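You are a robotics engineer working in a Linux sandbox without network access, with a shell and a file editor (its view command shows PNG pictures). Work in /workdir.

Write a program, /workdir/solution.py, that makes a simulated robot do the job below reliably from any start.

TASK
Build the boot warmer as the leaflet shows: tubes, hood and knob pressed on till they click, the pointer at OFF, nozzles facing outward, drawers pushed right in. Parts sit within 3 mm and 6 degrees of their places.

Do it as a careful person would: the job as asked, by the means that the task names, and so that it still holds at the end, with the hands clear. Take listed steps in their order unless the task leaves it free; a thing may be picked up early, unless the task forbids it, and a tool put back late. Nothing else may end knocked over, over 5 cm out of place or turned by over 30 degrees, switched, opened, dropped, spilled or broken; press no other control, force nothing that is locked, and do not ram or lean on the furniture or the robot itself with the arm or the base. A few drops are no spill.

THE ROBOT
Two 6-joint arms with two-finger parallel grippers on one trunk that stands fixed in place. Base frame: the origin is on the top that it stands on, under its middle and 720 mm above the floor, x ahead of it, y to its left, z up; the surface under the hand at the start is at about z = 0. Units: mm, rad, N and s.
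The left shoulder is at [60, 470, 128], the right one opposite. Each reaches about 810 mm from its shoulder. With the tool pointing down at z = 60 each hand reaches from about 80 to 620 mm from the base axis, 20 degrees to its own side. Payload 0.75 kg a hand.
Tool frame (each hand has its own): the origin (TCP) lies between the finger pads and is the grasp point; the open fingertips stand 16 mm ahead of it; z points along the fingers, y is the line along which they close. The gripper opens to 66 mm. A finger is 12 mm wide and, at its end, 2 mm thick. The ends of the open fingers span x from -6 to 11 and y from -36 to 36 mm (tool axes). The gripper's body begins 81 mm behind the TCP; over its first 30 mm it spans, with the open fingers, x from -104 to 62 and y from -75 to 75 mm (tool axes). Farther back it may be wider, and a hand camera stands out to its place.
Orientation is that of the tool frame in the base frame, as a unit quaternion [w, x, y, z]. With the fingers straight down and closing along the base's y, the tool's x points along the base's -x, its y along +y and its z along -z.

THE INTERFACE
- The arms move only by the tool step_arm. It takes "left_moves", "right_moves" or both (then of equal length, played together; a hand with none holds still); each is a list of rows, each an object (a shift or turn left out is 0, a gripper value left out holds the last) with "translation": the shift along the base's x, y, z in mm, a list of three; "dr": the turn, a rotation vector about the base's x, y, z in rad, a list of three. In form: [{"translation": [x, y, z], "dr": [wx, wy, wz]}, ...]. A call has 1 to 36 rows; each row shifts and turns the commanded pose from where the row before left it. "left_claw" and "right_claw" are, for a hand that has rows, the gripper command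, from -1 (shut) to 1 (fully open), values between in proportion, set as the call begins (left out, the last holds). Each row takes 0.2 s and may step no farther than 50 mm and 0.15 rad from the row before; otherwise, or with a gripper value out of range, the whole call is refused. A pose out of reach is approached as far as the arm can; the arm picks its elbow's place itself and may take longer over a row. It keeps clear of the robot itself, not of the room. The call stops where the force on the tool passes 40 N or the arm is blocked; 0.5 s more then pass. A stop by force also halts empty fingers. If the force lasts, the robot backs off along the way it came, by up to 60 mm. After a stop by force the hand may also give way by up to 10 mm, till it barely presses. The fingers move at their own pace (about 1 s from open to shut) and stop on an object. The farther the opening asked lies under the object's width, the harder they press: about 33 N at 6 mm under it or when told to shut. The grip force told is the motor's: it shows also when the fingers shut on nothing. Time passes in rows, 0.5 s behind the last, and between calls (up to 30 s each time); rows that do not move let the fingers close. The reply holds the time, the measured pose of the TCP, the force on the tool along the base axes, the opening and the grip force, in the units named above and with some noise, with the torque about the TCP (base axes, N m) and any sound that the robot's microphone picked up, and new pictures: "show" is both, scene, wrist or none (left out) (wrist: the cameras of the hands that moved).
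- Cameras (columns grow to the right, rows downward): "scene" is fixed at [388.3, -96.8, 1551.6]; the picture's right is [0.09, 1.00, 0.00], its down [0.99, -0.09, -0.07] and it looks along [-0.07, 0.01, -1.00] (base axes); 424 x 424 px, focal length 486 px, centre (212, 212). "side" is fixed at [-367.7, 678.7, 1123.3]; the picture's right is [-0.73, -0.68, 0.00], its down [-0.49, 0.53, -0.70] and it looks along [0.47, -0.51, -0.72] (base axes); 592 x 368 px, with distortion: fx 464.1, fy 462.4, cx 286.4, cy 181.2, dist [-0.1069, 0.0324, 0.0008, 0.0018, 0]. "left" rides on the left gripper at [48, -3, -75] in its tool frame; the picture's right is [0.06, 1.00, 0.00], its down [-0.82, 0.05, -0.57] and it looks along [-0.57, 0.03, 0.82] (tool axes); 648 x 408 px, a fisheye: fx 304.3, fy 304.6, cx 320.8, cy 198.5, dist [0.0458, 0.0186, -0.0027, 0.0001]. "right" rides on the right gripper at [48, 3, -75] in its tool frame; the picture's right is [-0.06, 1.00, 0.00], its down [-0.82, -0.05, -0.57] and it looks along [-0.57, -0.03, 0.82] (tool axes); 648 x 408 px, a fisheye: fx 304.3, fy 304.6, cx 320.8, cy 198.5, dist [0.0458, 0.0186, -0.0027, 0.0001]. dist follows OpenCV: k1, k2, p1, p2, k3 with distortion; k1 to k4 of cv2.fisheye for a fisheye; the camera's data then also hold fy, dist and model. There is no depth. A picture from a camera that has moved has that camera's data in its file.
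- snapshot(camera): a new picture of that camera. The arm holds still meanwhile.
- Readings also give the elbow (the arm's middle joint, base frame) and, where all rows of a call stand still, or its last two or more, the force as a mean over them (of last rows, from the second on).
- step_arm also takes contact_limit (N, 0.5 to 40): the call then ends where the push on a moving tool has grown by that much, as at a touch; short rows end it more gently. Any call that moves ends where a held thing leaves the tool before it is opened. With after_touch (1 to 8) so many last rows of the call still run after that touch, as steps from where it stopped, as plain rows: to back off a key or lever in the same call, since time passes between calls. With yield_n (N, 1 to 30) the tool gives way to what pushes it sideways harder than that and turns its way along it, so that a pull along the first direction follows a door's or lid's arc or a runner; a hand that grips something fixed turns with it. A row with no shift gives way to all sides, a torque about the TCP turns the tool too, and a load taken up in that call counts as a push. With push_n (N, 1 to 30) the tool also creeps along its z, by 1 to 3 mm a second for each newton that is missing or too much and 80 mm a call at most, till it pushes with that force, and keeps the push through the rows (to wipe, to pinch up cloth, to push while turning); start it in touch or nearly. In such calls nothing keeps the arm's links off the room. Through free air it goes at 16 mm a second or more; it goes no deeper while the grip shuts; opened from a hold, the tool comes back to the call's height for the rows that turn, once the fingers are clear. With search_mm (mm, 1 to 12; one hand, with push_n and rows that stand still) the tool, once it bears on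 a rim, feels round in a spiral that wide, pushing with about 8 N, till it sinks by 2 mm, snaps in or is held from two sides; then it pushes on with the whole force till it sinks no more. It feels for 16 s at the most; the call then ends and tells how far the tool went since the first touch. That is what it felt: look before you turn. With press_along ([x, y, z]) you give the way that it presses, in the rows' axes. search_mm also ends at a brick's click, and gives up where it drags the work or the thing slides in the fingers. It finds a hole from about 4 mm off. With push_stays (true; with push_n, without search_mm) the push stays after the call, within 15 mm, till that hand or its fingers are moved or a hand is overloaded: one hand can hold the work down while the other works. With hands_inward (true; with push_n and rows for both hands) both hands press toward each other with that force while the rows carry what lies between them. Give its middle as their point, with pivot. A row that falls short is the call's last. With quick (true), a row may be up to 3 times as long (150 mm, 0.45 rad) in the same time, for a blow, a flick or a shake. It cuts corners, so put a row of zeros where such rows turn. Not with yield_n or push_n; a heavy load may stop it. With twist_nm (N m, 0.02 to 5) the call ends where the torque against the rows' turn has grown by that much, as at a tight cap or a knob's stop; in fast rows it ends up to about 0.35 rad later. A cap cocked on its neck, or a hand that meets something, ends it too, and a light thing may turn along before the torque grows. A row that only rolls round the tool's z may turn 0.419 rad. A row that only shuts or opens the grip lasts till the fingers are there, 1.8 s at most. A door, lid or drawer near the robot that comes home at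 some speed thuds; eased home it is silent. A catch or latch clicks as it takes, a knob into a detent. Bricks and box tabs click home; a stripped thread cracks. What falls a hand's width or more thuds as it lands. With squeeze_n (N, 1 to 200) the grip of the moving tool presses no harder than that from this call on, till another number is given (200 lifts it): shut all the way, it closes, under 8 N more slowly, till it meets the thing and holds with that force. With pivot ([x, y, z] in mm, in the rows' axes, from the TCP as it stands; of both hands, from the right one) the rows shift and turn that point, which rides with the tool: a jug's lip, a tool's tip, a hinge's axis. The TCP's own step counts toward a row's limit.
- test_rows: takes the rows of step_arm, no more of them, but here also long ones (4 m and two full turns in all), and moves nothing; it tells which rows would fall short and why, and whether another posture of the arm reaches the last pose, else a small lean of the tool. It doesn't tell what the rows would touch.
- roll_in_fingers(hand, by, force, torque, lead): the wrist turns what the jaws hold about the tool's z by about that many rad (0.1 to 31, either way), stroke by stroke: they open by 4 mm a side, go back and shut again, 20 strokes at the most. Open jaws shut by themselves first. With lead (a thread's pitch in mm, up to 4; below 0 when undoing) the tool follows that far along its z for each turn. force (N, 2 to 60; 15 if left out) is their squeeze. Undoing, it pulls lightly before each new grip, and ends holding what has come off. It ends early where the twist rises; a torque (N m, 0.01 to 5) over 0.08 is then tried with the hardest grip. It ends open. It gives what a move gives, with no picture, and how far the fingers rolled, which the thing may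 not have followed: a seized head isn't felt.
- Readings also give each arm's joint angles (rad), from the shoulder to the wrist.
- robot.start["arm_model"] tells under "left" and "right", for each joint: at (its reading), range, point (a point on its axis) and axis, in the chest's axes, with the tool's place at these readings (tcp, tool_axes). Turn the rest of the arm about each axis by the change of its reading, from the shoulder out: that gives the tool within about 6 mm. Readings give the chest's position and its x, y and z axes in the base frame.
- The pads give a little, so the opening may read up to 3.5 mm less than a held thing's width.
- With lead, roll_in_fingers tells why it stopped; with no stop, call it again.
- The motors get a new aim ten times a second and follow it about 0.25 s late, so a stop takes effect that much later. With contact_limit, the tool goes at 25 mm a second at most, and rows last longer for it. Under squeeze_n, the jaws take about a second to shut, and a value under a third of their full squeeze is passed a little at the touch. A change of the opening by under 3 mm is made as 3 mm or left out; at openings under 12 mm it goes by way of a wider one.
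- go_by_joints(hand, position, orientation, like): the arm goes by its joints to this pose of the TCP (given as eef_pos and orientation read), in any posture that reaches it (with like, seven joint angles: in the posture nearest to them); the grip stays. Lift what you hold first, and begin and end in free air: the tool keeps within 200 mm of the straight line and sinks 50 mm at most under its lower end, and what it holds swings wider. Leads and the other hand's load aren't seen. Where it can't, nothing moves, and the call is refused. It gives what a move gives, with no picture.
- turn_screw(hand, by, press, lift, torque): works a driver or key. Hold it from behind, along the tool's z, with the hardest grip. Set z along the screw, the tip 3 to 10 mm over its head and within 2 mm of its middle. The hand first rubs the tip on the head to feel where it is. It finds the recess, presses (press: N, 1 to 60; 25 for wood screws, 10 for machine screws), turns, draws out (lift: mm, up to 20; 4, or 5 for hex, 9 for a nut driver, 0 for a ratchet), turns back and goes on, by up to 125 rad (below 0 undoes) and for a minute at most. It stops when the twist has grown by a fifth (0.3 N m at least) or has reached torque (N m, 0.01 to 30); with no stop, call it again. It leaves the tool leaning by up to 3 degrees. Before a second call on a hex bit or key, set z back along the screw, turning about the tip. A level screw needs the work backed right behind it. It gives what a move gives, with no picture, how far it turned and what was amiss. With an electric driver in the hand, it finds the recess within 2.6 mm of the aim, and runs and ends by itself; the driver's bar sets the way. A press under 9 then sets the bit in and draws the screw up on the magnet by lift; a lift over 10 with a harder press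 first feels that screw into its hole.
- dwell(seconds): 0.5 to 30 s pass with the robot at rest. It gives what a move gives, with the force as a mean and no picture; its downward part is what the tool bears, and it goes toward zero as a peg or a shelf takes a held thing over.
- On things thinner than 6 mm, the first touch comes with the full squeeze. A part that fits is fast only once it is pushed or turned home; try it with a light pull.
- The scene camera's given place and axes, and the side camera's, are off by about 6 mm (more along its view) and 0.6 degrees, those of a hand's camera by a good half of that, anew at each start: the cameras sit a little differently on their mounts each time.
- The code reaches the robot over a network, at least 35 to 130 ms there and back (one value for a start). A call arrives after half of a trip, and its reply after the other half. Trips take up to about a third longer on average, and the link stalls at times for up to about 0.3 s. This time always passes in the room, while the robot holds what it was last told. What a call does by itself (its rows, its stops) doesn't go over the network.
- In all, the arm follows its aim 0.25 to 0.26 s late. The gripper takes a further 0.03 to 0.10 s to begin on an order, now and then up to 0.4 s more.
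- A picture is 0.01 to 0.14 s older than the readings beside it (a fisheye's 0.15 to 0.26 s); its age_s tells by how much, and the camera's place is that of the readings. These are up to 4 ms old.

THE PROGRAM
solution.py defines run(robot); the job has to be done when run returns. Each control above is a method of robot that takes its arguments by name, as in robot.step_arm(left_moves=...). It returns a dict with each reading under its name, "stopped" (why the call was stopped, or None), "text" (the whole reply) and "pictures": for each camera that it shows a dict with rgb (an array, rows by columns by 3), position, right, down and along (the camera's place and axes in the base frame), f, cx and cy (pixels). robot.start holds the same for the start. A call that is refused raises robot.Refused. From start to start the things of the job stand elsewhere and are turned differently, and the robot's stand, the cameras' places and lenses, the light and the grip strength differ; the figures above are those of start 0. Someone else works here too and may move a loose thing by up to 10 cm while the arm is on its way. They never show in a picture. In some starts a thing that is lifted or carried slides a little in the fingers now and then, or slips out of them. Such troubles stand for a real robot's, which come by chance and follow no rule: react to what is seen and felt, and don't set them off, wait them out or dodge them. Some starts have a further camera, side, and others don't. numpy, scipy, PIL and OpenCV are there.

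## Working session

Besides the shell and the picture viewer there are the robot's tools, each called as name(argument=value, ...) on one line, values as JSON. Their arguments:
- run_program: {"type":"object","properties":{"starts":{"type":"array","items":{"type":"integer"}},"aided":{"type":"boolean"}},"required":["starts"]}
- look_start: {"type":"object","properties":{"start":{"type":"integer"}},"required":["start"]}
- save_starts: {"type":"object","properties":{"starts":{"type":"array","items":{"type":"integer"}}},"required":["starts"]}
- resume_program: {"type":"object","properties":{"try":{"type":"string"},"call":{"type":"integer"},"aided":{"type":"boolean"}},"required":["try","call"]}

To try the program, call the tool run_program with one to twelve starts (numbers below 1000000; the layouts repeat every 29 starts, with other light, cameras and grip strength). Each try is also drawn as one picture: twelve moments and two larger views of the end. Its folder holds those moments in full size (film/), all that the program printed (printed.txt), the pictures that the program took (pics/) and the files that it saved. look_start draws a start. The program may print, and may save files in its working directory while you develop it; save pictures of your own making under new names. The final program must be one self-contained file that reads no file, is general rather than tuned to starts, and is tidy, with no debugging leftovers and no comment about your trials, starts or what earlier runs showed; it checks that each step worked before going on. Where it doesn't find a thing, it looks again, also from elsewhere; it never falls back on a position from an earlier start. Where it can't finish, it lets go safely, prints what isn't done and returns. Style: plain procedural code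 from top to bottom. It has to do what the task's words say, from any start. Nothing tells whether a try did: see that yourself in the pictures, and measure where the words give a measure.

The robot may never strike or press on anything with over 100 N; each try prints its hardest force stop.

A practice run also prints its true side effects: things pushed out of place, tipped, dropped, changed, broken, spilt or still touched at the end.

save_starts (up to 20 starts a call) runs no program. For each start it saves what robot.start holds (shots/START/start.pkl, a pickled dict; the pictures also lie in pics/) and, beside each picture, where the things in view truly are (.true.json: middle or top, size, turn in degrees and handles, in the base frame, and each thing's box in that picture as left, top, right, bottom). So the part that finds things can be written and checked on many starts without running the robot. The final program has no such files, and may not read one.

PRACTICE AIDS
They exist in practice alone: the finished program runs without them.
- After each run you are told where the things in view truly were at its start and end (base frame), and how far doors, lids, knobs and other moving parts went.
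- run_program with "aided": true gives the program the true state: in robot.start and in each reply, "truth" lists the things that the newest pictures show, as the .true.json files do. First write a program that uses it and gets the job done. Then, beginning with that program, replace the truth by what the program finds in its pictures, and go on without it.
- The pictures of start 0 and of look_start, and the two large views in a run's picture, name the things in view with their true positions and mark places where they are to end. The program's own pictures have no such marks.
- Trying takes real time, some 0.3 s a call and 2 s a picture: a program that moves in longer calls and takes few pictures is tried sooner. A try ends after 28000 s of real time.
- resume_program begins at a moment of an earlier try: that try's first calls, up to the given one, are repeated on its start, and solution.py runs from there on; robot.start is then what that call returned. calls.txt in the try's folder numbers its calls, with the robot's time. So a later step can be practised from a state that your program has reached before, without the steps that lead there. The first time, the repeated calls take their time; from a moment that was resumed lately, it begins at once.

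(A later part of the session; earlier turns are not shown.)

```bash
cd /workdir; ls; ls src dev tmp | head -150; wc -l src/*.py
```

```text
__pycache__
dev
pics
runs
shots
solution.py
src
start0
tmp
dev:
ba1.py
ba2.py
ba3.py
build.sh
cal24.py
data.py
dims.py
e1.py
e2.py
e3.py
e4.py
e5.py
e6.py
e7.py
fitdims.py
fitfix.py
fitparts.py
kin.py
km1.py
km2.py
lib.py
logged.py
vis0.py

src:
10_geom.py
20_mesh.py
30_vision.py
35_hand.py
40_things.py
50_motion.py
60_calibrate.py
65_find.py
70_plan.py

tmp:
T.pkl
V.pkl
V2.pkl
V3.pkl
a.png
am.py
b.png
b1.py
c.png
cal.pkl
d0.py
d1.py
d2.py
d3.py
f1.py
f2.py
f3.py
f4.py
grid.py
j1.py
j2.py
keep.pkl
log.pkl
m0.png
m1.py
m10.png
m20.png
mock.py
mock2.py
mock3.py
mont.py
o1.py
o1.txt
o2.txt
p1.py
parts0.pkl
parts1.pkl
parts10.pkl
parts11.pkl
parts12.pkl
parts13.pkl
parts14.pkl
parts15.pkl
parts17.pkl
parts19.pkl
parts2.pkl
parts3.pkl
parts4.pkl
parts5.pkl
parts6.pkl
parts7.pkl
parts8.pkl
parts9.pkl
pf.pkl
prof.txt
t1.py
t2.py
t3.py
tr.py
u1.py
u2.py
u3.py
up.py
v1.py
v2.py
w1.py
  130 src/10_geom.py
   90 src/20_mesh.py
  185 src/30_vision.py
   32 src/35_hand.py
  120 src/40_things.py
  208 src/50_motion.py
  182 src/60_calibrate.py
  203 src/65_find.py
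   59 src/70_plan.py
 1209 total
```

```bash
cd /workdir; cat src/10_geom.py src/20_mesh.py src/30_vision.py src/35_hand.py
```

```text
"""Builds the boot warmer with two arms and their hand cameras.

All places are kept in the frame of the work board: its origin lies on the table under the middle of
the base, x points away from the robot and y to the left. Each arm is first calibrated against that
frame. Parts are found and measured by fitting their shapes to the edges in the pictures.
Units are mm, rad, N and s; a pose is a 4 x 4 matrix.
"""
from types import SimpleNamespace as Record

import cv2
import numpy as np
from scipy.sparse.csgraph import dijkstra
from scipy.spatial import ConvexHull, cKDTree
from scipy.spatial.transform import Rotation

X, Y, Z = np.eye(3)
DEG = np.pi / 180
SIDE = {"left": 1, "right": -1}
OTHER = {"left": "right", "right": "left"}


# ---------------------------------------------------------------- poses

def rot(vector):
    return cv2.Rodrigues(np.array(vector, float))[0]


def rotvec(R):
    return Rotation.from_matrix(R).as_rotvec()


def norm(v):
    return np.sqrt(np.einsum("...i,...i", v, v))


def unit(v):
    return v / (norm(v)[..., None] + 1e-12)


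def pose(place=(0, 0, 0), turn=(0, 0, 0)):
    T = np.eye(4)
    T[:3, :3] = rot(turn)
    T[:3, 3] = place
    return T


def frame(place, z, y):
    """The pose whose z axis is z and whose y axis lies nearest to y."""
    z = unit(z)
    y = unit(y - z * (z @ y))
    T = pose(place)
    T[:3, :3] = np.column_stack([np.cross(y, z), y, z])
    return T


invert = np.linalg.inv


def apply(T, points):
    return np.asarray(points) @ T[..., :3, :3].swapaxes(-1, -2) + (T[:3, 3] if T.ndim == 2 else T[..., None, :3, 3])


def twist(six):
    return pose(six[3:], six[:3])


def untwist(T):
    return np.r_[rotvec(T[:3, :3]), T[:3, 3]]


def angle(a, b):
    return np.arccos(np.clip(unit(a) @ unit(b), -1, 1))


def grid(*axes):
    return np.stack(np.meshgrid(*axes, indexing="ij"), -1).reshape(-1, len(axes))


# ---------------------------------------------------------------- the arms

UPPER_ARM, ELBOW_SET, FOREARM, HAND = 300.0, 59.55, 300.0, 199.8
JOINT_LOW = np.array([-2.4, -1.7, 0.62, -2.9, 0.25, -2.95])
JOINT_HIGH = np.array([2.4, 1.15, 2.95, 2.9, 2.12, 2.95])
JOINT_SLACK = np.array([2.2, 10.5, 5.5, 3, 2.5, 2.5]) / 1000


def about(axis, angles):
    """Poses turned by these angles about the x, y or z axis (0, 1 or 2)."""
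    T = np.tile(np.eye(4), np.shape(angles) + (1, 1))
    i, j = (axis + 1) % 3, (axis + 2) % 3
    T[..., i, i] = T[..., j, j] = np.cos(angles)
    T[..., j, i], T[..., i, j] = np.sin(angles), -np.sin(angles)
    return T


def links(q):
    """Poses of the elbow, the wrist and the tool for the joint angles q, seen from the shoulder."""
    elbow = about(2, q[..., 0]) @ about(1, q[..., 1]) @ pose([ELBOW_SET, 0, UPPER_ARM]) @ about(1, q[..., 2])
    wrist = elbow @ pose(FOREARM * Z) @ about(2, q[..., 3]) @ about(1, q[..., 4])
    return elbow, wrist, wrist @ about(2, q[..., 5]) @ pose(HAND * Z)


def joints_for(T):
    """Joint angles for tool poses seen from the shoulder; out of reach, the elbow comes out straight."""
    x, y, z = np.moveaxis(T[..., :3, 3] - HAND * T[..., :3, 2], -1, 0)
    upper, bend = np.hypot(ELBOW_SET, UPPER_ARM), np.arctan2(ELBOW_SET, UPPER_ARM)
    fold = np.arccos(np.clip((x * x + y * y + z * z - upper ** 2 - FOREARM ** 2) / (2 * upper * FOREARM), -1, 1))
    waist, elbow = np.arctan2(y, x), fold + bend
    shoulder = np.arctan2(np.hypot(x, y), z) - np.arctan2(FOREARM * np.sin(fold), upper + FOREARM * np.cos(fold)) - bend
    M = about(1, -shoulder - elbow) @ about(2, -waist) @ T
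    return np.stack([waist, shoulder, elbow, np.arctan2(M[..., 1, 2], M[..., 0, 2]),
                     np.arccos(np.clip(M[..., 2, 2], -1, 1)), np.arctan2(M[..., 2, 1], -M[..., 2, 0])], -1)


def shoulder_of(hand):
    return pose([60, 470 * SIDE[hand], 128])


def read_tool(reply, hand):
    w, x, y, z = reply[hand + "_orientation"]
    return pose(reply[hand + "_eef_pos"], Rotation.from_quat([x, y, z, w]).as_rotvec())


def read_joints(reply, hand):
    """The six joint angles, signed alike for both arms and refined by the finer reading of the tool's place."""
    q = np.array(reply[hand + "_joint angles"])[[0, 1, 3, 4, 5, 6]]
    q[[0, 3, 5]] *= -SIDE[hand]
    miss = np.array(reply[hand + "_eef_pos"]) - (shoulder_of(hand) @ links(q)[2])[:3, 3]
    slopes = (links(q + np.eye(6) * 1e-3)[2] - links(q)[2])[:, :3, 3].T
    return q + 1e-3 * slopes.T @ np.linalg.solve(slopes @ slopes.T + 0.01 * np.eye(3), miss)


# ---------------------------------------------------------------- shapes

def circle(radius, z, at=(0, 0), n=24):
    a = np.arange(n) * 2 * np.pi / n
    radius = radius * (1 + 3.3 / n ** 2)
    return np.column_stack([at[0] + radius * np.cos(a), at[1] + radius * np.sin(a), np.full(n, float(z))])


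def rectangle(half_x, half_y, z, at=(0, 0), corner=0):
    points = []
    for k, (i, j) in enumerate([(1, 1), (-1, 1), (-1, -1), (1, -1)]):
        for a in (k + np.linspace(0, 1, 5 if corner else 1)) * np.pi / 2:
            points.append([at[0] + i * (half_x - corner) + corner * np.cos(a),
                           at[1] + j * (half_y - corner) + corner * np.sin(a), z])
    return np.array(points, float)


def loft(rings, paints, T=np.eye(4)):
    """A skin over anticlockwise rings, closed at both ends; paints is one name, or one for each band and cap."""
    ends = [np.tile(ring.mean(0), (len(ring), 1)) for ring in (rings[0], rings[-1])]
    rings = apply(T, np.array([ends[0], *rings, ends[1]]))
    return rings, [paints] * (len(rings) - 1) if isinstance(paints, str) else paints


def lathe(profile, paints, at=(0, 0), n=24):
    return loft([circle(radius, z, at, n) for radius, z in profile], paints)


def block(low, high, paint):
    half, at = (np.array(high) - low) / 2, (np.array(high) + low) / 2
    return loft([rectangle(half[0], half[1], z, at) for z in (low[2], high[2])], paint)


def patch(rings, paints, T=np.eye(4)):
    """A flat print on a surface: its outlines from the outside in, and the paints around and within them."""
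    middle = rings[0].mean(0)
    rim = middle + (rings[0] - middle) * 1.01
    return apply(T, np.array([rim, *rings, np.tile(middle, (len(rim), 1))])), paints


def shape(*skins):
    """Joins skins into faces with normals and paints, and the edges between the faces."""
    quads, paints, ends, sides = [], [], [], []
    for rings, names in skins:
        n, first = rings.shape[1], len(quads)
        for k, name in enumerate(names):
            for i in range(n):
                j, face = (i + 1) % n, first + k * n + i
                quads.append([rings[k, i], rings[k, j], rings[k + 1, j], rings[k + 1, i]])
                paints.append(name)
                ends.append([rings[k, j], rings[k + 1, j]])
                sides.append([face, first + k * n + j])
                if k:
                    ends.append([rings[k, i], rings[k, j]])
                    sides.append([face, face - n])
    quads, paints, sides = np.array(quads), np.array(paints), np.array(sides)
    normals = unit(np.cross(quads[:, 2] - quads[:, 0], quads[:, 3] - quads[:, 1]))
    sharp = (normals[sides[:, 0]] * normals[sides[:, 1]]).sum(1) < 0.75
    return Record(quads=quads, normals=normals, middles=quads.mean(1), paints=paints, ends=np.array(ends),
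                  sides=sides, sharp=sharp, printed=paints[sides[:, 0]] != paints[sides[:, 1]])


def scatter(model, spacing):
    """Points about spacing apart on a shape's faces, and the face of each."""
    points, faces = [], []
    for face, (a, b, c, d) in enumerate(model.quads):
        counts = [int(max(norm(b - a), norm(c - d)) * 2 / spacing) + 2, int(max(norm(d - a), norm(c - b)) * 2 / spacing) + 2]
        u, v = grid(*[np.linspace(0, 1, count) for count in counts]).T[..., None]
        points.append((a * (1 - u) + b * u) * (1 - v) + (d * (1 - u) + c * u) * v)
        faces += [face] * len(u)
    points = np.vstack(points)
    keep = np.unique(np.round(points / spacing), axis=0, return_index=True)[1]
    return points[keep], np.array(faces)[keep]


def hidden(model, eye, points, margin=1.0):
    """Which points the shape covers as seen from eye; all in the shape's frame."""
    height = ((model.middles - eye) * model.normals).sum(1)
    front = height < -1e-6
    corners, lines = model.quads[front] - eye, points - eye
    walls = np.cross(corners, np.roll(corners, -1, 1)).transpose(1, 2, 0)
    through = (lines @ walls[0] <= 1e-6) & (lines @ walls[1] <= 1e-6)
    through &= (lines @ walls[2] <= 1e-6) & (lines @ walls[3] <= 1e-6)
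    i, j = np.nonzero(through)
    share = height[front][j] / np.minimum((lines[i] * model.normals[front][j]).sum(1), -1e-9)
    covered = np.zeros(len(points), bool)
    covered[i[(1 - share) * norm(lines[i]) > margin]] = True
    return covered


# ---------------------------------------------------------------- pictures

BRIGHTNESS = {"black": 0, "dark": 1, "orange": 2, "red": 2, "blue": 2, "ring": 3, "wood": 3, "grey": 4, "white": 5}


def project(lens, points):
    """Pixels of points that are given in the camera's frame."""
    out = np.hypot(points[..., 0], points[..., 1]) + 1e-9
    if lens.get("model") == "fisheye":
        a, k = np.arctan2(out, points[..., 2]), [float(k) for k in lens["dist"]]
        b = a * a
        scale = a * (1 + b * (k[0] + b * (k[1] + b * (k[2] + b * k[3])))) / out
    else:
        scale = 1 / np.maximum(points[..., 2], 1e-3)
    return np.stack([lens["cx"] + lens["f"] * scale * points[..., 0],
                     lens["cy"] + lens.get("fy", lens["f"]) * scale * points[..., 1]], -1)


def rays(lens, pixels):
    """Directions, in a hand camera's frame, in which it sees these pixels."""
    x, y = (pixels[..., 0] - lens["cx"]) / lens["f"], (pixels[..., 1] - lens["cy"]) / lens["fy"]
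    out, a = np.hypot(x, y) + 1e-12, np.linspace(0, 1.6, 800)
    a = np.interp(out, a * np.polyval([*lens["dist"][::-1], 1], a * a), a)
    return np.stack([np.sin(a) * x / out, np.sin(a) * y / out, np.cos(a)], -1)


def sample(image, pixels):
    flat = pixels.reshape(-1, 2).astype(np.float32)
    padded = np.vstack([flat, np.zeros((1000 - len(flat) % 1000, 2), np.float32)]).reshape(-1, 1000, 2)
    values = cv2.remap(image, padded, None, cv2.INTER_LINEAR, borderMode=cv2.BORDER_REPLICATE)
    return values.reshape(-1, *image.shape[2:])[:len(flat)].reshape(pixels.shape[:-1] + image.shape[2:])


def ramp(value, low, high):
    return np.clip((value - low) / (high - low), 0, 1)


def given_camera(picture):
    return frame(picture["position"], np.array(picture["along"]), np.array(picture["down"]))


def in_picture(view, pixels, margin=3):
    rows, columns = view.colour.shape[:2]
    x, y = pixels[..., 0], pixels[..., 1]
    inside = (x > margin) & (y > margin) & (x < columns - 1 - margin) & (y < rows - 1 - margin)
    return inside & (np.hypot(x - view.lens["cx"], y - view.lens["cy"]) < 350)


def make_view(picture, camera):
    """A picture scaled to its white, with its lens and the camera's pose."""
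    rgb = picture["rgb"].astype(np.float32)
    few = rgb[::4, ::4].reshape(-1, 3) + 1
    plain = few[(few.max(1) < 1.32 * few.min(1)) & (few.max(1) < 250) & (few.mean(1) > 0.7 * np.percentile(few.mean(1), 90))]
    cast = np.median(plain / plain.mean(1, keepdims=True), 0) if len(plain) > 200 else np.ones(3)
    colour = (rgb / cast / np.clip(np.percentile(few.max(1), 90), 110, 235)).astype(np.float32)
    lens = {key: picture[key] for key in ("f", "fy", "cx", "cy", "dist", "model") if key in picture}
    return Record(colour=colour, lens=lens, camera=camera, covers=[])


def paint_match(paint, colours):
    """How well colours match a paint, from 0 to 1."""
    red, green, blue = np.moveaxis(colours, -1, 0) + 0.02
    top, low = np.maximum(np.maximum(red, green), blue), np.minimum(np.minimum(red, green), blue)
    if paint in ("orange", "red"):
        warm = ramp(green / red, 0.72, 0.6) * ramp(blue / red, 0.62, 0.5) * ramp(red, 0.12, 0.2)
        return warm * ramp((green - blue) / (np.abs(red - blue) + 1e-3), *((0.08, 0.16) if paint == "orange" else (0.18, 0.1)))
    if paint == "blue":
        return ramp(blue - 1.2 * red, 0.02, 0.09)
    if paint == "wood":
        return ramp(blue / red, 0.9, 0.82) * ramp(green / red, 0.62, 0.72) * ramp(top, 0.15, 0.25)
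    if paint == "grey":
        return ramp(top, 0.2, 0.35) * ramp(low / top, 0.68, 0.8)
    if paint == "white":
        return ramp(top, 0.3, 0.45) * ramp(low / top, 0.62, 0.76)
    return ramp(0.8 * top - low, 0.08, 0) * ramp(top, *{"dark": (0.56, 0.4), "black": (0.7, 0.45), "ring": (0.15, 0.25)}[paint])


def outline(model, T, view, spacing, covers=()):
    """Points along the edges of a shape at pose T that show in the view, spacing pixels apart."""
    to_camera = invert(view.camera) @ T
    eye = invert(to_camera)[:3, 3]
    front = (((eye - model.middles) * model.normals).sum(1) > 0)[model.sides]
    rim = front[:, 0] != front[:, 1]
    edges = np.flatnonzero(rim | (model.sharp | model.printed) & front[:, 0])
    a, b = unit(model.ends[edges, 0] - eye), unit(model.ends[edges, 1] - eye)
    run = np.r_[0, np.cumsum(norm(a - b))] * view.lens["f"]
    at = np.interp(np.arange(spacing / 2, run[-1], spacing), run, np.arange(len(run)))
    edges, share = edges[np.minimum(at.astype(int), len(edges) - 1)], at % 1
    along = model.ends[edges, 1] - model.ends[edges, 0]
    points = model.ends[edges, 0] + share[:, None] * along
    rim, sides = rim[edges], model.sides[edges]
    inner, outer = np.where(front[edges, :1], sides, sides[:, ::-1]).T
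    away = np.where(rim[:, None], model.normals[inner] + model.normals[outer], points - model.middles[inner])
    along = unit(np.where((rim & ~model.sharp[edges])[:, None], np.cross(away, points - eye), along))
    across = unit(np.cross(along, points - eye))
    across *= np.sign((across * away).sum(1))[:, None]
    pixels = project(view.lens, apply(to_camera, points))
    tangent = unit(project(view.lens, apply(to_camera, points + 0.1 * along)) - pixels)
    normal = tangent[:, ::-1] * [1, -1]
    normal *= np.sign(((project(view.lens, apply(to_camera, points + 0.1 * across)) - pixels) * normal).sum(1))[:, None]
    shown = in_picture(view, pixels) & (apply(to_camera, points)[:, 2] > 10)
    shown &= rim | (np.abs(model.normals[inner] * unit(points - eye)).sum(1) > 0.1)
    beside = across * (norm(points - eye) / view.lens["f"])[:, None]
    shown[shown] = ~hidden(model, eye, (points + 0.3 * beside * rim[:, None])[shown], 1.5)
    for cover, place in [*view.covers, *covers]:
        to_cover = invert(place) @ T
        probes = apply(to_cover, np.vstack([(points + 3 * beside)[shown], (points - 3 * beside)[shown]]))
        shown[shown] = ~hidden(cover, apply(to_cover, eye), probes, 2.5).reshape(2, -1).any(0)
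    found = dict(points=points, pixels=pixels, normal=normal, tangent=tangent, rim=rim, edges=edges, share=share,
                 inner=model.paints[inner], outer=np.where(rim, "", model.paints[outer]))
    return Record(**{key: value[shown] for key, value in found.items()})


def find_edges(view, line, reach):
    """For each outline point: how far out along its normal the matching edge lies, and how clear that edge is."""
    steps = np.arange(-reach - 2.5, reach + 2.6, 0.5)
    pixels = line.pixels[:, None] + steps[:, None] * line.normal[:, None]
    colour = sum(sample(view.colour, pixels + side * line.tangent[:, None]) for side in (-1, 0, 1)) / 3
    soft, colour = cv2.blur(colour, (3, 1)), colour ** 1.5
    change = colour[:, 6:-2] - colour[:, 2:-6] + 2 * (colour[:, 5:-3] - colour[:, 3:-5])
    strength = norm(change) / 3.5
    level = np.maximum(colour[:, 8:], colour[:, :-8]).max(2) + 0.08
    score = strength / (strength + 0.12 * level)
    for inner, outer in set(zip(line.inner, line.outer)):
        rows = (line.inner == inner) & (line.outer == outer)
        match = paint_match(inner, soft[rows])
        score[rows] *= 0.15 + 0.85 * match[:, :-8]
        if not outer:
            score[rows] *= 1 - (0.2 if inner in ("white", "grey", "wood") else 0.5) * match[:, 8:]
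            if inner == "dark":
                score[rows] *= np.where(change[rows].sum(2) > 0, 1, 0.3)
        elif outer == inner:
            score[rows] *= 0.7 * match[:, 8:]
        else:
            score[rows] *= change[rows].sum(2) * (BRIGHTNESS[outer] - BRIGHTNESS[inner]) > 0
    steps = steps[5:-5]
    low, middle, high = strength[:, :-2], strength[:, 1:-1], strength[:, 2:]
    score = score[:, 1:-1] * (middle >= low) * (middle > high) * in_picture(view, pixels[:, 5:-5], 1)
    best = np.arange(len(score)), (score * np.exp(-0.4 * (steps / reach) ** 2)).argmax(1)
    fine = 0.25 * (low[best] - high[best]) / np.minimum(low[best] - 2 * middle[best] + high[best], -1e-9)
    return steps[best[1]] + np.clip(fine, -0.25, 0.25), ramp(score[best], 0.1, 0.5)


def fit(model, T, views, spread, reaches=(6, 4, 2.5, 1.5), pivot=None, covers=(), spacing=3):
    """Moves a shape from pose T onto the edges in the views.

    spread tells how far it may turn about and shift along the axes of pivot, which is T unless given.
    The result holds the pose, the share of the edges that were met, and how firmly they hold the pose.
    """
    pivot = T if pivot is None else pivot
    local, moved, prior = invert(pivot) @ T, np.zeros(6), np.diag(1 / np.square(spread))
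    firmness, met, count = np.zeros((6, 6)), 0.0, 0
    for reach in reaches:
        points, planes, heights, weights, rims = [], [], [], [], []
        for view in views:
            line = outline(model, pivot @ twist(moved) @ local, view, spacing, covers)
            if not len(line.points):
                continue
            offset, clear = find_edges(view, line, reach)
            edge = line.pixels + offset[:, None] * line.normal
            camera = invert(pivot) @ view.camera
            ray = rays(view.lens, edge)
            plane = unit(np.cross(ray, rays(view.lens, edge + line.tangent))) @ camera[:3, :3].T
            plane *= view.lens["f"] / norm(apply(twist(moved) @ local, line.points) - camera[:3, 3])[:, None]
            points.append(apply(local, line.points))
            planes.append(plane)
            heights.append(plane @ camera[:3, 3])
            weights.append(clear)
            rims.append(line.outer != line.inner)
        if not points:
            break
        points, planes, heights, weights, rims = map(np.concatenate, (points, planes, heights, weights, rims))
        for scale in np.array([0.7, 0.4, 0.25, 0.2]) * reach + 0.2:
            turned = points @ rot(moved[:3]).T
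            miss = ((turned + moved[3:]) * planes).sum(1) - heights
            slopes = np.hstack([np.cross(turned, planes), planes])
            weighted = slopes.T * (weights / (1 + (miss / scale) ** 2) ** 2 * spacing / 3)
            firmness = weighted @ slopes
            step = -np.linalg.solve(firmness + prior, weighted @ miss + prior @ moved)
            moved = np.r_[rotvec(rot(step[:3]) @ rot(moved[:3])), moved[3:] + step[3:]]
        count = rims.sum()
        met = (weights * np.exp(-0.5 * (miss / 0.8) ** 2))[rims].sum() / max(count, 1)
    return Record(T=pivot @ twist(moved) @ local, met=met, length=count * spacing, firmness=firmness, moved=moved)


# ---------------------------------------------------------------- the hand

def finger_shape(side, sections):
    """A shut finger, from sections that give z, the span along x and the span along y."""
    return shape(loft([rectangle((x1 - x0) / 2, (y1 - y0) / 2, z, ((x0 + x1) / 2, side * (y0 + y1) / 2))
                       for z, x0, x1, y0, y1 in sections], "dark"))


def body_points():
    """Points on the hand behind its fingers: rail, camera, camera block and wrist."""
    boxes = [([-12, -75, -100], [38, 75, -74]), ([38, -12, -96], [63, 12, -71]), ([-112, -22, -131], [-68, 22, -89]),
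             ([-68, -20, -130], [-12, 20, -100]), ([-42, -25, -130], [22, 25, -100])]
    return scatter(shape(*[block(low, high, "dark") for low, high in boxes]), 11)[0]


def finger_points(side):
    near, far = scatter(FINGERS[side], 3)[0], scatter(FINGERS[side], 8)[0]
    return np.vstack([near[near[:, 2] > -14], far[far[:, 2] <= -14]])


FINGER = [(-76, -15, 32, 7, 25.6), (-54, -26, 33, 6.2, 25.6), (-47, -24, 31.5, 5.8, 25.6), (-38, -20.5, 21, 5.2, 24.5),
          (-26.2, -16.2, 16.75, 4.06, 20.66), (15.05, -1.25, 8.75, -0.1, 1.6)]
FINGERS = {side: finger_shape(side, FINGER) for side in (1, -1)}
BODY_POINTS = body_points()
FINGER_POINTS = np.vstack([finger_points(1), finger_points(-1)])
FOREARM_POINTS, WRIST_POINTS = np.outer(np.arange(0, 301, 30), Z), np.outer([0, 25, 50], Z)


def hand_points(opening):
    return FINGER_POINTS + np.outer(np.where(np.arange(len(FINGER_POINTS)) < len(FINGER_POINTS) / 2, 0.5, -0.5) * opening, Y)
```

```bash
cd /workdir; cat src/40_things.py
```

```text
# ---------------------------------------------------------------- the things

BOARD_TOP, BASE_TOP, WELL_TOP, HOLDER_TOP, SPIGOT = 9.0, 79.0, 83.0, 27.0, 16.0
SOCKETS = grid([43, -43], [95, -95])
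SLOTS = [3.0, 41.0]
SPINDLE = np.array([-46.0, 0])
NOZZLE_HOLDERS = grid([78], [215, 295, -215, -295])
TUBE_HOLDERS = grid([105, 30], [385, -385])
SPINS = about(2, np.arange(24) * 15 * DEG)


def board_skins():
    skins = [block([-145, -420, 0], [145, 420, BOARD_TOP], "wood")]
    for places, outer, inner in ((NOZZLE_HOLDERS, 18.1, 13.15), (TUBE_HOLDERS, 18.8, 13.9)):
        profile = [(outer, BOARD_TOP), (outer, HOLDER_TOP), (inner, HOLDER_TOP), (inner, BOARD_TOP + 0.5)]
        skins += [lathe(profile, "wood", at, 16) for at in places]
    return skins


def base_skins():
    return [loft([rectangle(80, 130, z, corner=15) for z in (BOARD_TOP, BASE_TOP - 0.4)], "dark"),
            lathe([(3, BASE_TOP), (3, 89)], "dark", SPINDLE, 8), block([-14, -25.5, BASE_TOP], [58, 25.5, WELL_TOP], "dark"),
            *[patch([circle(radius, BASE_TOP, at) for radius in (19.5, 14)], ["dark", "ring", "black"]) for at in SOCKETS]]


def tube_shape(length):
    profile = [(11.55, -SPIGOT), (13.15, -13.5), (13.15, 0), (18.8, 0), (18.8, 5), (15.5, 5), (15.5, length),
               (13.05, length), (13.05, length - 30)]
    return shape(lathe(profile, ["dark"] * 8 + ["black"] * 2))


def nozzle_shape():
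    """A spigot and a collar along z, and a bend that opens toward x."""
    rings = [circle(*step) for step in [(10.8, -15.85), (12.65, -13), (12.65, 0), (16.35, 0), (16.35, 13.4)]]
    knots = np.array([[0, 0, 13.4], [0, 0, 35.05], [20.4, 0, 43.5], [45.35, 0, 48.05]])
    radii = np.array([[15.77, 15.77, 0], [14.51, 13.85, 0], [14.84, 14.41, 0], [11.54, 11.95, 0]])
    for t in np.linspace(0, 1, 11):
        blend = np.array([(1 - t) ** 3, 3 * t * (1 - t) ** 2, 3 * t * t * (1 - t), t ** 3])
        heading = np.array([(1 - t) ** 2, 2 * t * (1 - t), t * t]) @ np.diff(knots, axis=0)
        rings.append(apply(frame(blend @ knots, heading, Y), circle(1, 0) * (blend @ radii)))
    rings.append(knots[3] + (rings[-1] - knots[3]) * 0.85)
    return shape(loft(rings, ["orange"] * len(rings) + ["black"]))


def drawer_shape():
    """A tray with its front plate and handle toward x."""
    tray = [rectangle(34.7 - wall, 28.7 - wall, z, (-13.35, 0)) for wall, z in [(0, 0.75), (0, 17.8), (3.2, 17.8), (3.2, 4.3)]]
    return shape(loft(tray, "blue"), block([21.35, -32.6, 0.1], [25.05, 32.6, 25.2], "blue"),
                 block([24.6, -6.65, 1.45], [48.7, 6.65, 24.9], "blue"))


def hood_shape():
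    shell = [rectangle(28.6 - wall, 38.9 - wall, z) for wall, z in [(2.5, 28), (2.5, 0), (0, 0), (0, 31.1)]]
    vents = [patch([rectangle(19.8, 1.97, 31.15, (0, 7.87 * (k - 3.5)))], ["grey", "black"]) for k in range(8)]
    return shape(loft(shell, "grey"), *vents)


def knob_shape():
    """The pointer lies along x."""
    return shape(lathe([(14.73, 0), (14.73, 15.9), (12.73, 17.9)], "red"),
                 patch([rectangle(6.84, 1.46, 17.95, (7.28, 0))], ["red", "white"]))


def cartridge_shape():
    faces = [frame([0, 10.05 * side, 23.75], side * Y, Z) for side in (1, -1)]
    return shape(loft([rectangle(21, 8, 0), rectangle(23, 10, 2), rectangle(23, 10, 44)], "white"),
                 *[patch([rectangle(18.5, 14.3, 0)], ["white", "black"], face) for face in faces])


def grips(point, across, width, leans, cost=0.0, turns=SPINS[:1]):
    """Tool poses that pinch a point of a part, coming from above it or leaning by so many degrees."""
    found = []
    for turn in turns:
        for lean in leans:
            for side in (1, -1):
                T = turn @ frame(point, rot(across * lean * DEG) @ -Z, side * across) @ pose([-2.5, 0, -6])
                found.append(Record(T=T, width=width, cost=cost + (lean / 90) ** 2))
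    return found


def make_kind(name, model, paint, alike, rests, holds, slips=()):
    """Describes a kind of part.

    alike lists the turns that leave it the same, and slips the moves that leave it nearly so;
    rests are the directions that can point up as it lies, and holds the ways to grip it.
    """
    points, faces = scatter(model, 3)
    corners, tree = model.quads.reshape(-1, 3), cKDTree(scatter(model, 1.5)[0])
    holds = [hold for hold in holds if all(
        tree.query(apply(hold.T, group), distance_upper_bound=room)[0].min() > room
        for group, room in ((hand_points(hold.width + 5), 1.6), (BODY_POINTS, 12)))]
    return Record(name=name, model=model, paint=paint, alike=alike, slips=slips, rests=unit(np.array(rests, float)), points=points,
                  normals=model.normals[faces], few=scatter(model, 7)[0], hull=corners[ConvexHull(corners).vertices],
                  middle=(corners.min(0) + corners.max(0)) / 2, grips=np.array([hold.T for hold in holds]),
                  widths=np.array([hold.width for hold in holds]), costs=np.array([hold.cost for hold in holds]))


def tube_kind(name, length):
    holds = [hold for z in np.arange(length - 12, 25, -13)
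             for hold in grips(z * Z, Y, 31, [0, 15, 30, 45, 55, 65, 75, 90], z / 200)]
    return make_kind(name, tube_shape(length), "dark", SPINS, [Z, X + 3.3 / length * Z], holds)


BOARD, BASE, FIXTURE = shape(*board_skins()), shape(*base_skins()), shape(*board_skins(), *base_skins())
EVERY_WAY = np.arange(-165, 181, 15)
LONG_TUBE, SHORT_TUBE = TUBES = tube_kind("long tube", 140), tube_kind("short tube", 80)
NOZZLE = make_kind("nozzle", nozzle_shape(), "orange", SPINS[:1], [Z, Y, -Y, 0.5 * Z - 0.87 * X, 0.9 * X - 0.42 * Z],
                   grips(9 * Z, Y, 32.7, [30, 45, 55, 65, 75, 90], 0.3, SPINS)
                   + grips(np.array([2.0, 0, 24]), Y, 29.5, EVERY_WAY) + grips(np.array([10.0, 0, 35]), Y, 27.5, EVERY_WAY, 0.4),
                   [pose(48 * X, turn * Y) @ pose(-48 * X) for turn in (0.15, -0.15)])
DRAWER = make_kind("drawer", drawer_shape(), "blue", SPINS[:1], [Z, -Z], grips(np.array([38.0, 0, 14]), Y, 13.3, EVERY_WAY))
HOOD = make_kind("hood", hood_shape(), "grey", SPINS[::12], [Z, -Z, X, Y],
                 [hold for y in (0, 14, -14) for hold in grips(np.array([0, y, 20.0]), X, 57.2, EVERY_WAY, abs(y) / 30)],
                 [pose(7.87 * Y), pose(-7.87 * Y)])
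KNOB = make_kind("knob", knob_shape(), "red", SPINS[:1], [Z, -Z, X], grips(12.5 * Z, Y, 29.5, [0, 15, 30, 45], 0, SPINS))
CARTRIDGE = make_kind("cartridge", cartridge_shape(), "white", SPINS[::12], [Z, Y, X, -Z],
                      grips(36 * Z, Y, 20, EVERY_WAY) + grips(36 * Z, X, 46, EVERY_WAY, 0.3), [pose(44 * Z, np.pi * Y)])
KINDS = [(NOZZLE, 4), (DRAWER, 2), (KNOB, 1), (LONG_TUBE, 2), (SHORT_TUBE, 2), (HOOD, 1), (CARTRIDGE, 2)]
```

```bash
cd /workdir; cat src/50_motion.py
```

```text
# ---------------------------------------------------------------- keeping clear

BENCH_END, LEAFLET_FOOT = 615.0, 168.0


def prism_gap(out, above):
    return np.hypot(np.maximum(out, 0), np.maximum(above, 0)) + np.minimum(np.maximum(out, above), 0)


def support_gap(work, points):
    """How far points lie from the table, the board with its holders, and the base."""
    x, y, z = np.moveaxis(apply(invert(work.board).astype(points.dtype), points), -1, 0)
    gaps = [z, prism_gap(np.maximum(np.abs(x) - 145, np.abs(y) - 420), z - BOARD_TOP),
            prism_gap(np.abs(np.hypot(x - 78, np.abs(np.abs(y) - 255) - 40) - 15.6) - 2.5, z - HOLDER_TOP),
            prism_gap(np.abs(np.hypot(np.abs(x - 67.5) - 37.5, np.abs(y) - 385) - 16.3) - 2.5, z - HOLDER_TOP)]
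    x, y, z = np.moveaxis(apply(invert(work.base).astype(points.dtype), points), -1, 0)
    gaps += [prism_gap(np.hypot(np.maximum(np.abs(x) - 65, 0), np.maximum(np.abs(y) - 115, 0)) - 15, z - BASE_TOP),
             prism_gap(np.maximum(np.abs(x - 22) - 36, np.abs(y) - 25.5), z - WELL_TOP),
             prism_gap(np.hypot(x - SPINDLE[0], y) - 3, z - 90)]
    return np.minimum.reduce(gaps)


def room_gap(work, points):
    """How far points lie from the leaflets, the cloth between them, the wall, and the robot's mast and feet."""
    x, y, z = np.moveaxis(points, -1, 0)
    gaps = [np.maximum(0.81 * (LEAFLET_FOOT - x) + 0.59 * z, z - 280), prism_gap(np.maximum(190 - x, np.abs(y) - 100), z - 50),
            y + BENCH_END, np.hypot(x - work.mast[0], y - work.mast[1]) - 60]
    for arm in work.arms.values():
        out = np.hypot(x - arm.stand[0, 3], y - arm.stand[1, 3])
        gaps += [prism_gap(out - 108, z - 20), prism_gap(out - 72, z - 170)]
    return np.minimum.reduce(gaps)


def part_cloud(work, but=()):
    """A search tree over the surfaces of the parts that lie or stand somewhere."""
    clouds = [apply(part.T, part.kind.points) for part in work.parts if not any(part is other for other in but)]
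    return cKDTree(np.vstack([[[0, 0, -1000.0]], *clouds]))


def gaps(work, arm, qs, opening, cloud, load=np.zeros((0, 3))):
    """For each posture: the least room toward fixed things, and that of each point of the arm toward the parts."""
    elbow, wrist, tool = (arm.stand @ T for T in links(qs + arm.offsets))
    groups = [(hand_points(opening), tool, 0), (BODY_POINTS, tool, 7), (load, tool, 0),
              (FOREARM_POINTS, elbow, 42), (WRIST_POINTS, wrist, 45), ([-ELBOW_SET * X], elbow @ about(1, -qs[:, 2]), 48)]
    points = np.concatenate([apply(T, group) for group, T, _ in groups], 1)
    radii = np.concatenate([np.full(len(group), radius) for group, _, radius in groups])
    loose = np.full(points.shape[:2], 100.0)
    for chosen, reach in ((radii < 10, 30), (radii > 10, 70)):
        near = chosen & (points[..., 2] < cloud.maxes[2] + reach)
        loose[near] = np.minimum(cloud.query(points[near], distance_upper_bound=reach)[0], 100)
    points = points.astype(np.float32)
    other = apply(tool_pose(work.arms[OTHER[arm.hand]]), -100 * Z)
    fixed = np.minimum.reduce([support_gap(work, points), room_gap(work, points), norm(points - other) - 125,
                               points[..., 2] - work.unseen_height]) - radii
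    as_read = apply(links(qs)[2], np.vstack([groups[0][0], groups[1][0]]))
    guarded = prism_gap(np.hypot(as_read[..., 0], as_read[..., 1]) - 113, as_read[..., 2] + 43)
    return np.minimum(fixed.min(1), guarded.min(1)), loose - radii


# ---------------------------------------------------------------- moving

class Trouble(Exception):
    """A step did not work."""


class NoWay(Trouble):
    """The arm has no free way to where it should go, and has not moved."""


def tool_pose(arm, q=None):
    return arm.stand @ links((arm.q if q is None else q) + arm.offsets)[2]


def solve(arm, T):
    return joints_for(invert(arm.stand) @ T) - arm.offsets


def strain(qs):
    """The cost of postures: it grows toward the joints' limits and is infinite beyond them."""
    room = np.minimum(qs - JOINT_LOW, JOINT_HIGH - qs)
    return np.where(room.min(-1) > 0, (ramp(room, 0.4, 0) ** 2) @ [1, 1, 1.5, 1, 1.5, 1], np.inf)


def take_readings(work, reply):
    for arm in work.arms.values():
        arm.q, arm.opening = read_joints(reply, arm.hand), reply[arm.hand + "_opening"]
        arm.force = np.array(reply[arm.hand + "_ft_force"])


def step(work, arm, rows, opening=None, **options):
    if opening is not None:
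        options[arm.hand + "_claw"] = float(np.clip(opening / 33 - 1, -1, 1))
    reply = work.robot.step_arm(**{arm.hand + "_moves": rows}, **options)
    take_readings(work, reply)
    return reply


def steer(work, arm, postures, pace=1.0, picture=False, **options):
    """Goes through postures on straight lines in joint space, leading each joint by what its friction holds back."""
    path = [arm.q]
    for q in postures:
        tools = links(np.linspace(path[-1], q, 21))[2]
        turns = Rotation.from_matrix(tools[1:, :3, :3] @ tools[:-1, :3, :3].swapaxes(1, 2)).magnitude()
        effort = np.maximum(np.maximum(norm(np.diff(tools[:, :3, 3], axis=0)) / 34, turns / 0.115), np.abs(q - path[-1]).max() / 4)
        run = np.r_[0, np.cumsum(effort + 1e-9)] / pace
        shares = np.interp(np.linspace(0, run[-1], int(run[-1]) + 2)[1:], run, np.linspace(0, 1, 21))
        path += list(path[-1] + shares[:, None] * (q - path[-1]))
    for first in range(0, len(path) - 1, 34):
        piece, lead = path[first:first + 35], arm.lead
        commands = [piece[0]]
        for before, after in zip(piece, piece[1:]):
            lead = np.where(np.abs(after - before) > 0.0012, np.sign(after - before) * JOINT_SLACK, lead)
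            commands.append(after + lead - arm.lead)
        tools, start = links(np.array(commands))[2], arm.q
        rows = [{"translation": (b[:3, 3] - a[:3, 3]).tolist(), "dr": rotvec(b[:3, :3] @ a[:3, :3].T).tolist()}
                for a, b in zip(tools, tools[1:])]
        if picture and first + 34 >= len(path) - 1:
            rows, options["show"] = rows + [{}, {}], "wrist"
        reply = step(work, arm, rows, **options)
        arm.lead = np.clip(arm.lead + commands[-1] - commands[0] - (arm.q - start), -JOINT_SLACK, JOINT_SLACK)
        if reply["stopped"]:
            break
    return reply


def glide(work, arm, T, pace=0.5, **options):
    """Takes the tool to the pose T on a straight line."""
    now = tool_pose(arm)
    shift, turn = T[:3, 3] - now[:3, 3], rotvec(now[:3, :3].T @ T[:3, :3])
    shares = np.linspace(0, 1, int(max(norm(shift) / (33 * pace), norm(turn) / (0.11 * pace))) + 2)[1:]
    postures = solve(arm, np.array([pose(shift * share) @ now @ pose(turn=turn * share) for share in shares]))
    if np.abs(np.diff([arm.q, *postures], axis=0)).max() > 0.6 or (postures[:, 2] < 0.35).any():
        raise NoWay("the arm cannot go straight there")
    return steer(work, arm, postures, **options)


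def settle(work, arm, T, point=np.zeros(3), within=(1, 1, 1), tries=6):
    """Corrects the tool's pose until a point that rides with it is this near its aim, along the board's axes."""
    for _ in range(tries):
        now = tool_pose(arm)
        miss = norm((apply(now, point) - apply(T, point)) / within)
        if miss < 1 and norm(rotvec(now[:3, :3] @ T[:3, :3].T)) < 0.015:
            return True
        if glide(work, arm, T)["stopped"]:
            break
    return False


def rest_posture(arm, roll):
    """The arm drawn up over its own end of the bench."""
    return np.array([-0.3 * SIDE[arm.hand], -0.15, 1.25, 0, 1.7, roll])


def route(work, arm, goal, opening, load=np.zeros((0, 3)), but=()):
    """Postures on a short, free way to the posture goal, or None."""
    cloud = part_cloud(work, but)

    def room(qs):
        fixed, loose = gaps(work, arm, qs, opening, cloud, load)
        return np.minimum(fixed, loose.min(1))

    def length(a, b):
        return np.abs((a - b) * [500, 500, 400, 200, 250, 130]).sum(-1)

    def needed(qs):
        return np.minimum(np.minimum(ends[0] + 0.1 * length(qs, arm.q), ends[1] + 0.1 * length(qs, goal)) - 2, 20)

    ends, vias = room(np.array([arm.q, goal])), []
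    for q in (arm.q, goal):
        tool = tool_pose(arm, q)
        inward = unit(tool[:3, 3] * [-1, -1, 0])
        shifts = [45 * Z, 100 * Z, 170 * Z, -50 * tool[:3, 2], 60 * Z - 70 * tool[:3, 2], 150 * Z - 90 * tool[:3, 2], 90 * (Z + inward)]
        raised = solve(arm, np.array([pose(shift) @ tool for shift in shifts]))
        vias += [via for via in raised if strain(via) < np.inf and np.abs(via - q).max() < 1.5]
        vias += [np.r_[q[0], -0.5, 1.5, q[3:]], np.r_[q[0], -0.1, 1.2, q[3:]], np.r_[q[0], -0.1, 1.2, 0, 1.5, q[5]]]
        vias += [rest_posture(arm, q[5]), np.r_[-0.7 * SIDE[arm.hand], -0.1, 1.2, q[3:]]]
    vias = np.array(vias)
    stops = np.vstack([arm.q, goal, vias[room(vias) > needed(vias)]])
    lengths, checked = length(stops[:, None], stops) + 60, np.eye(len(stops), dtype=bool)
    while True:
        before = dijkstra(lengths, indices=1, return_predecessors=True)[1]
        if before[0] < 0:
            return None
        way = [0]
        while way[-1] != 1:
            way.append(before[way[-1]])
        for i, j in zip(way, way[1:]):
            qs = np.linspace(stops[i], stops[j], int(lengths[i, j] / 28) + 4)[1:-1]
            if not checked[i, j] and any((room(qs[k::4]) < needed(qs[k::4])).any() for k in (2, 0, 1, 3)):
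                lengths[i, j] = lengths[j, i] = 0
                break
            checked[i, j] = checked[j, i] = True
        else:
            return stops[way[1:]]


def travel(work, arm, goal, opening=None, **options):
    """Takes the arm, with what it holds, through free air to the posture goal."""
    load = apply(arm.held.in_hand, arm.held.kind.few) if arm.held else np.zeros((0, 3))
    way = route(work, arm, goal, max(arm.opening, opening or 0), load, [arm.held])
    if way is None:
        raise NoWay("no free way")
    reply = steer(work, arm, way, opening=opening, **options)
    if reply["stopped"]:
        raise Trouble("stopped on the way: " + reply["stopped"])
    return reply
```

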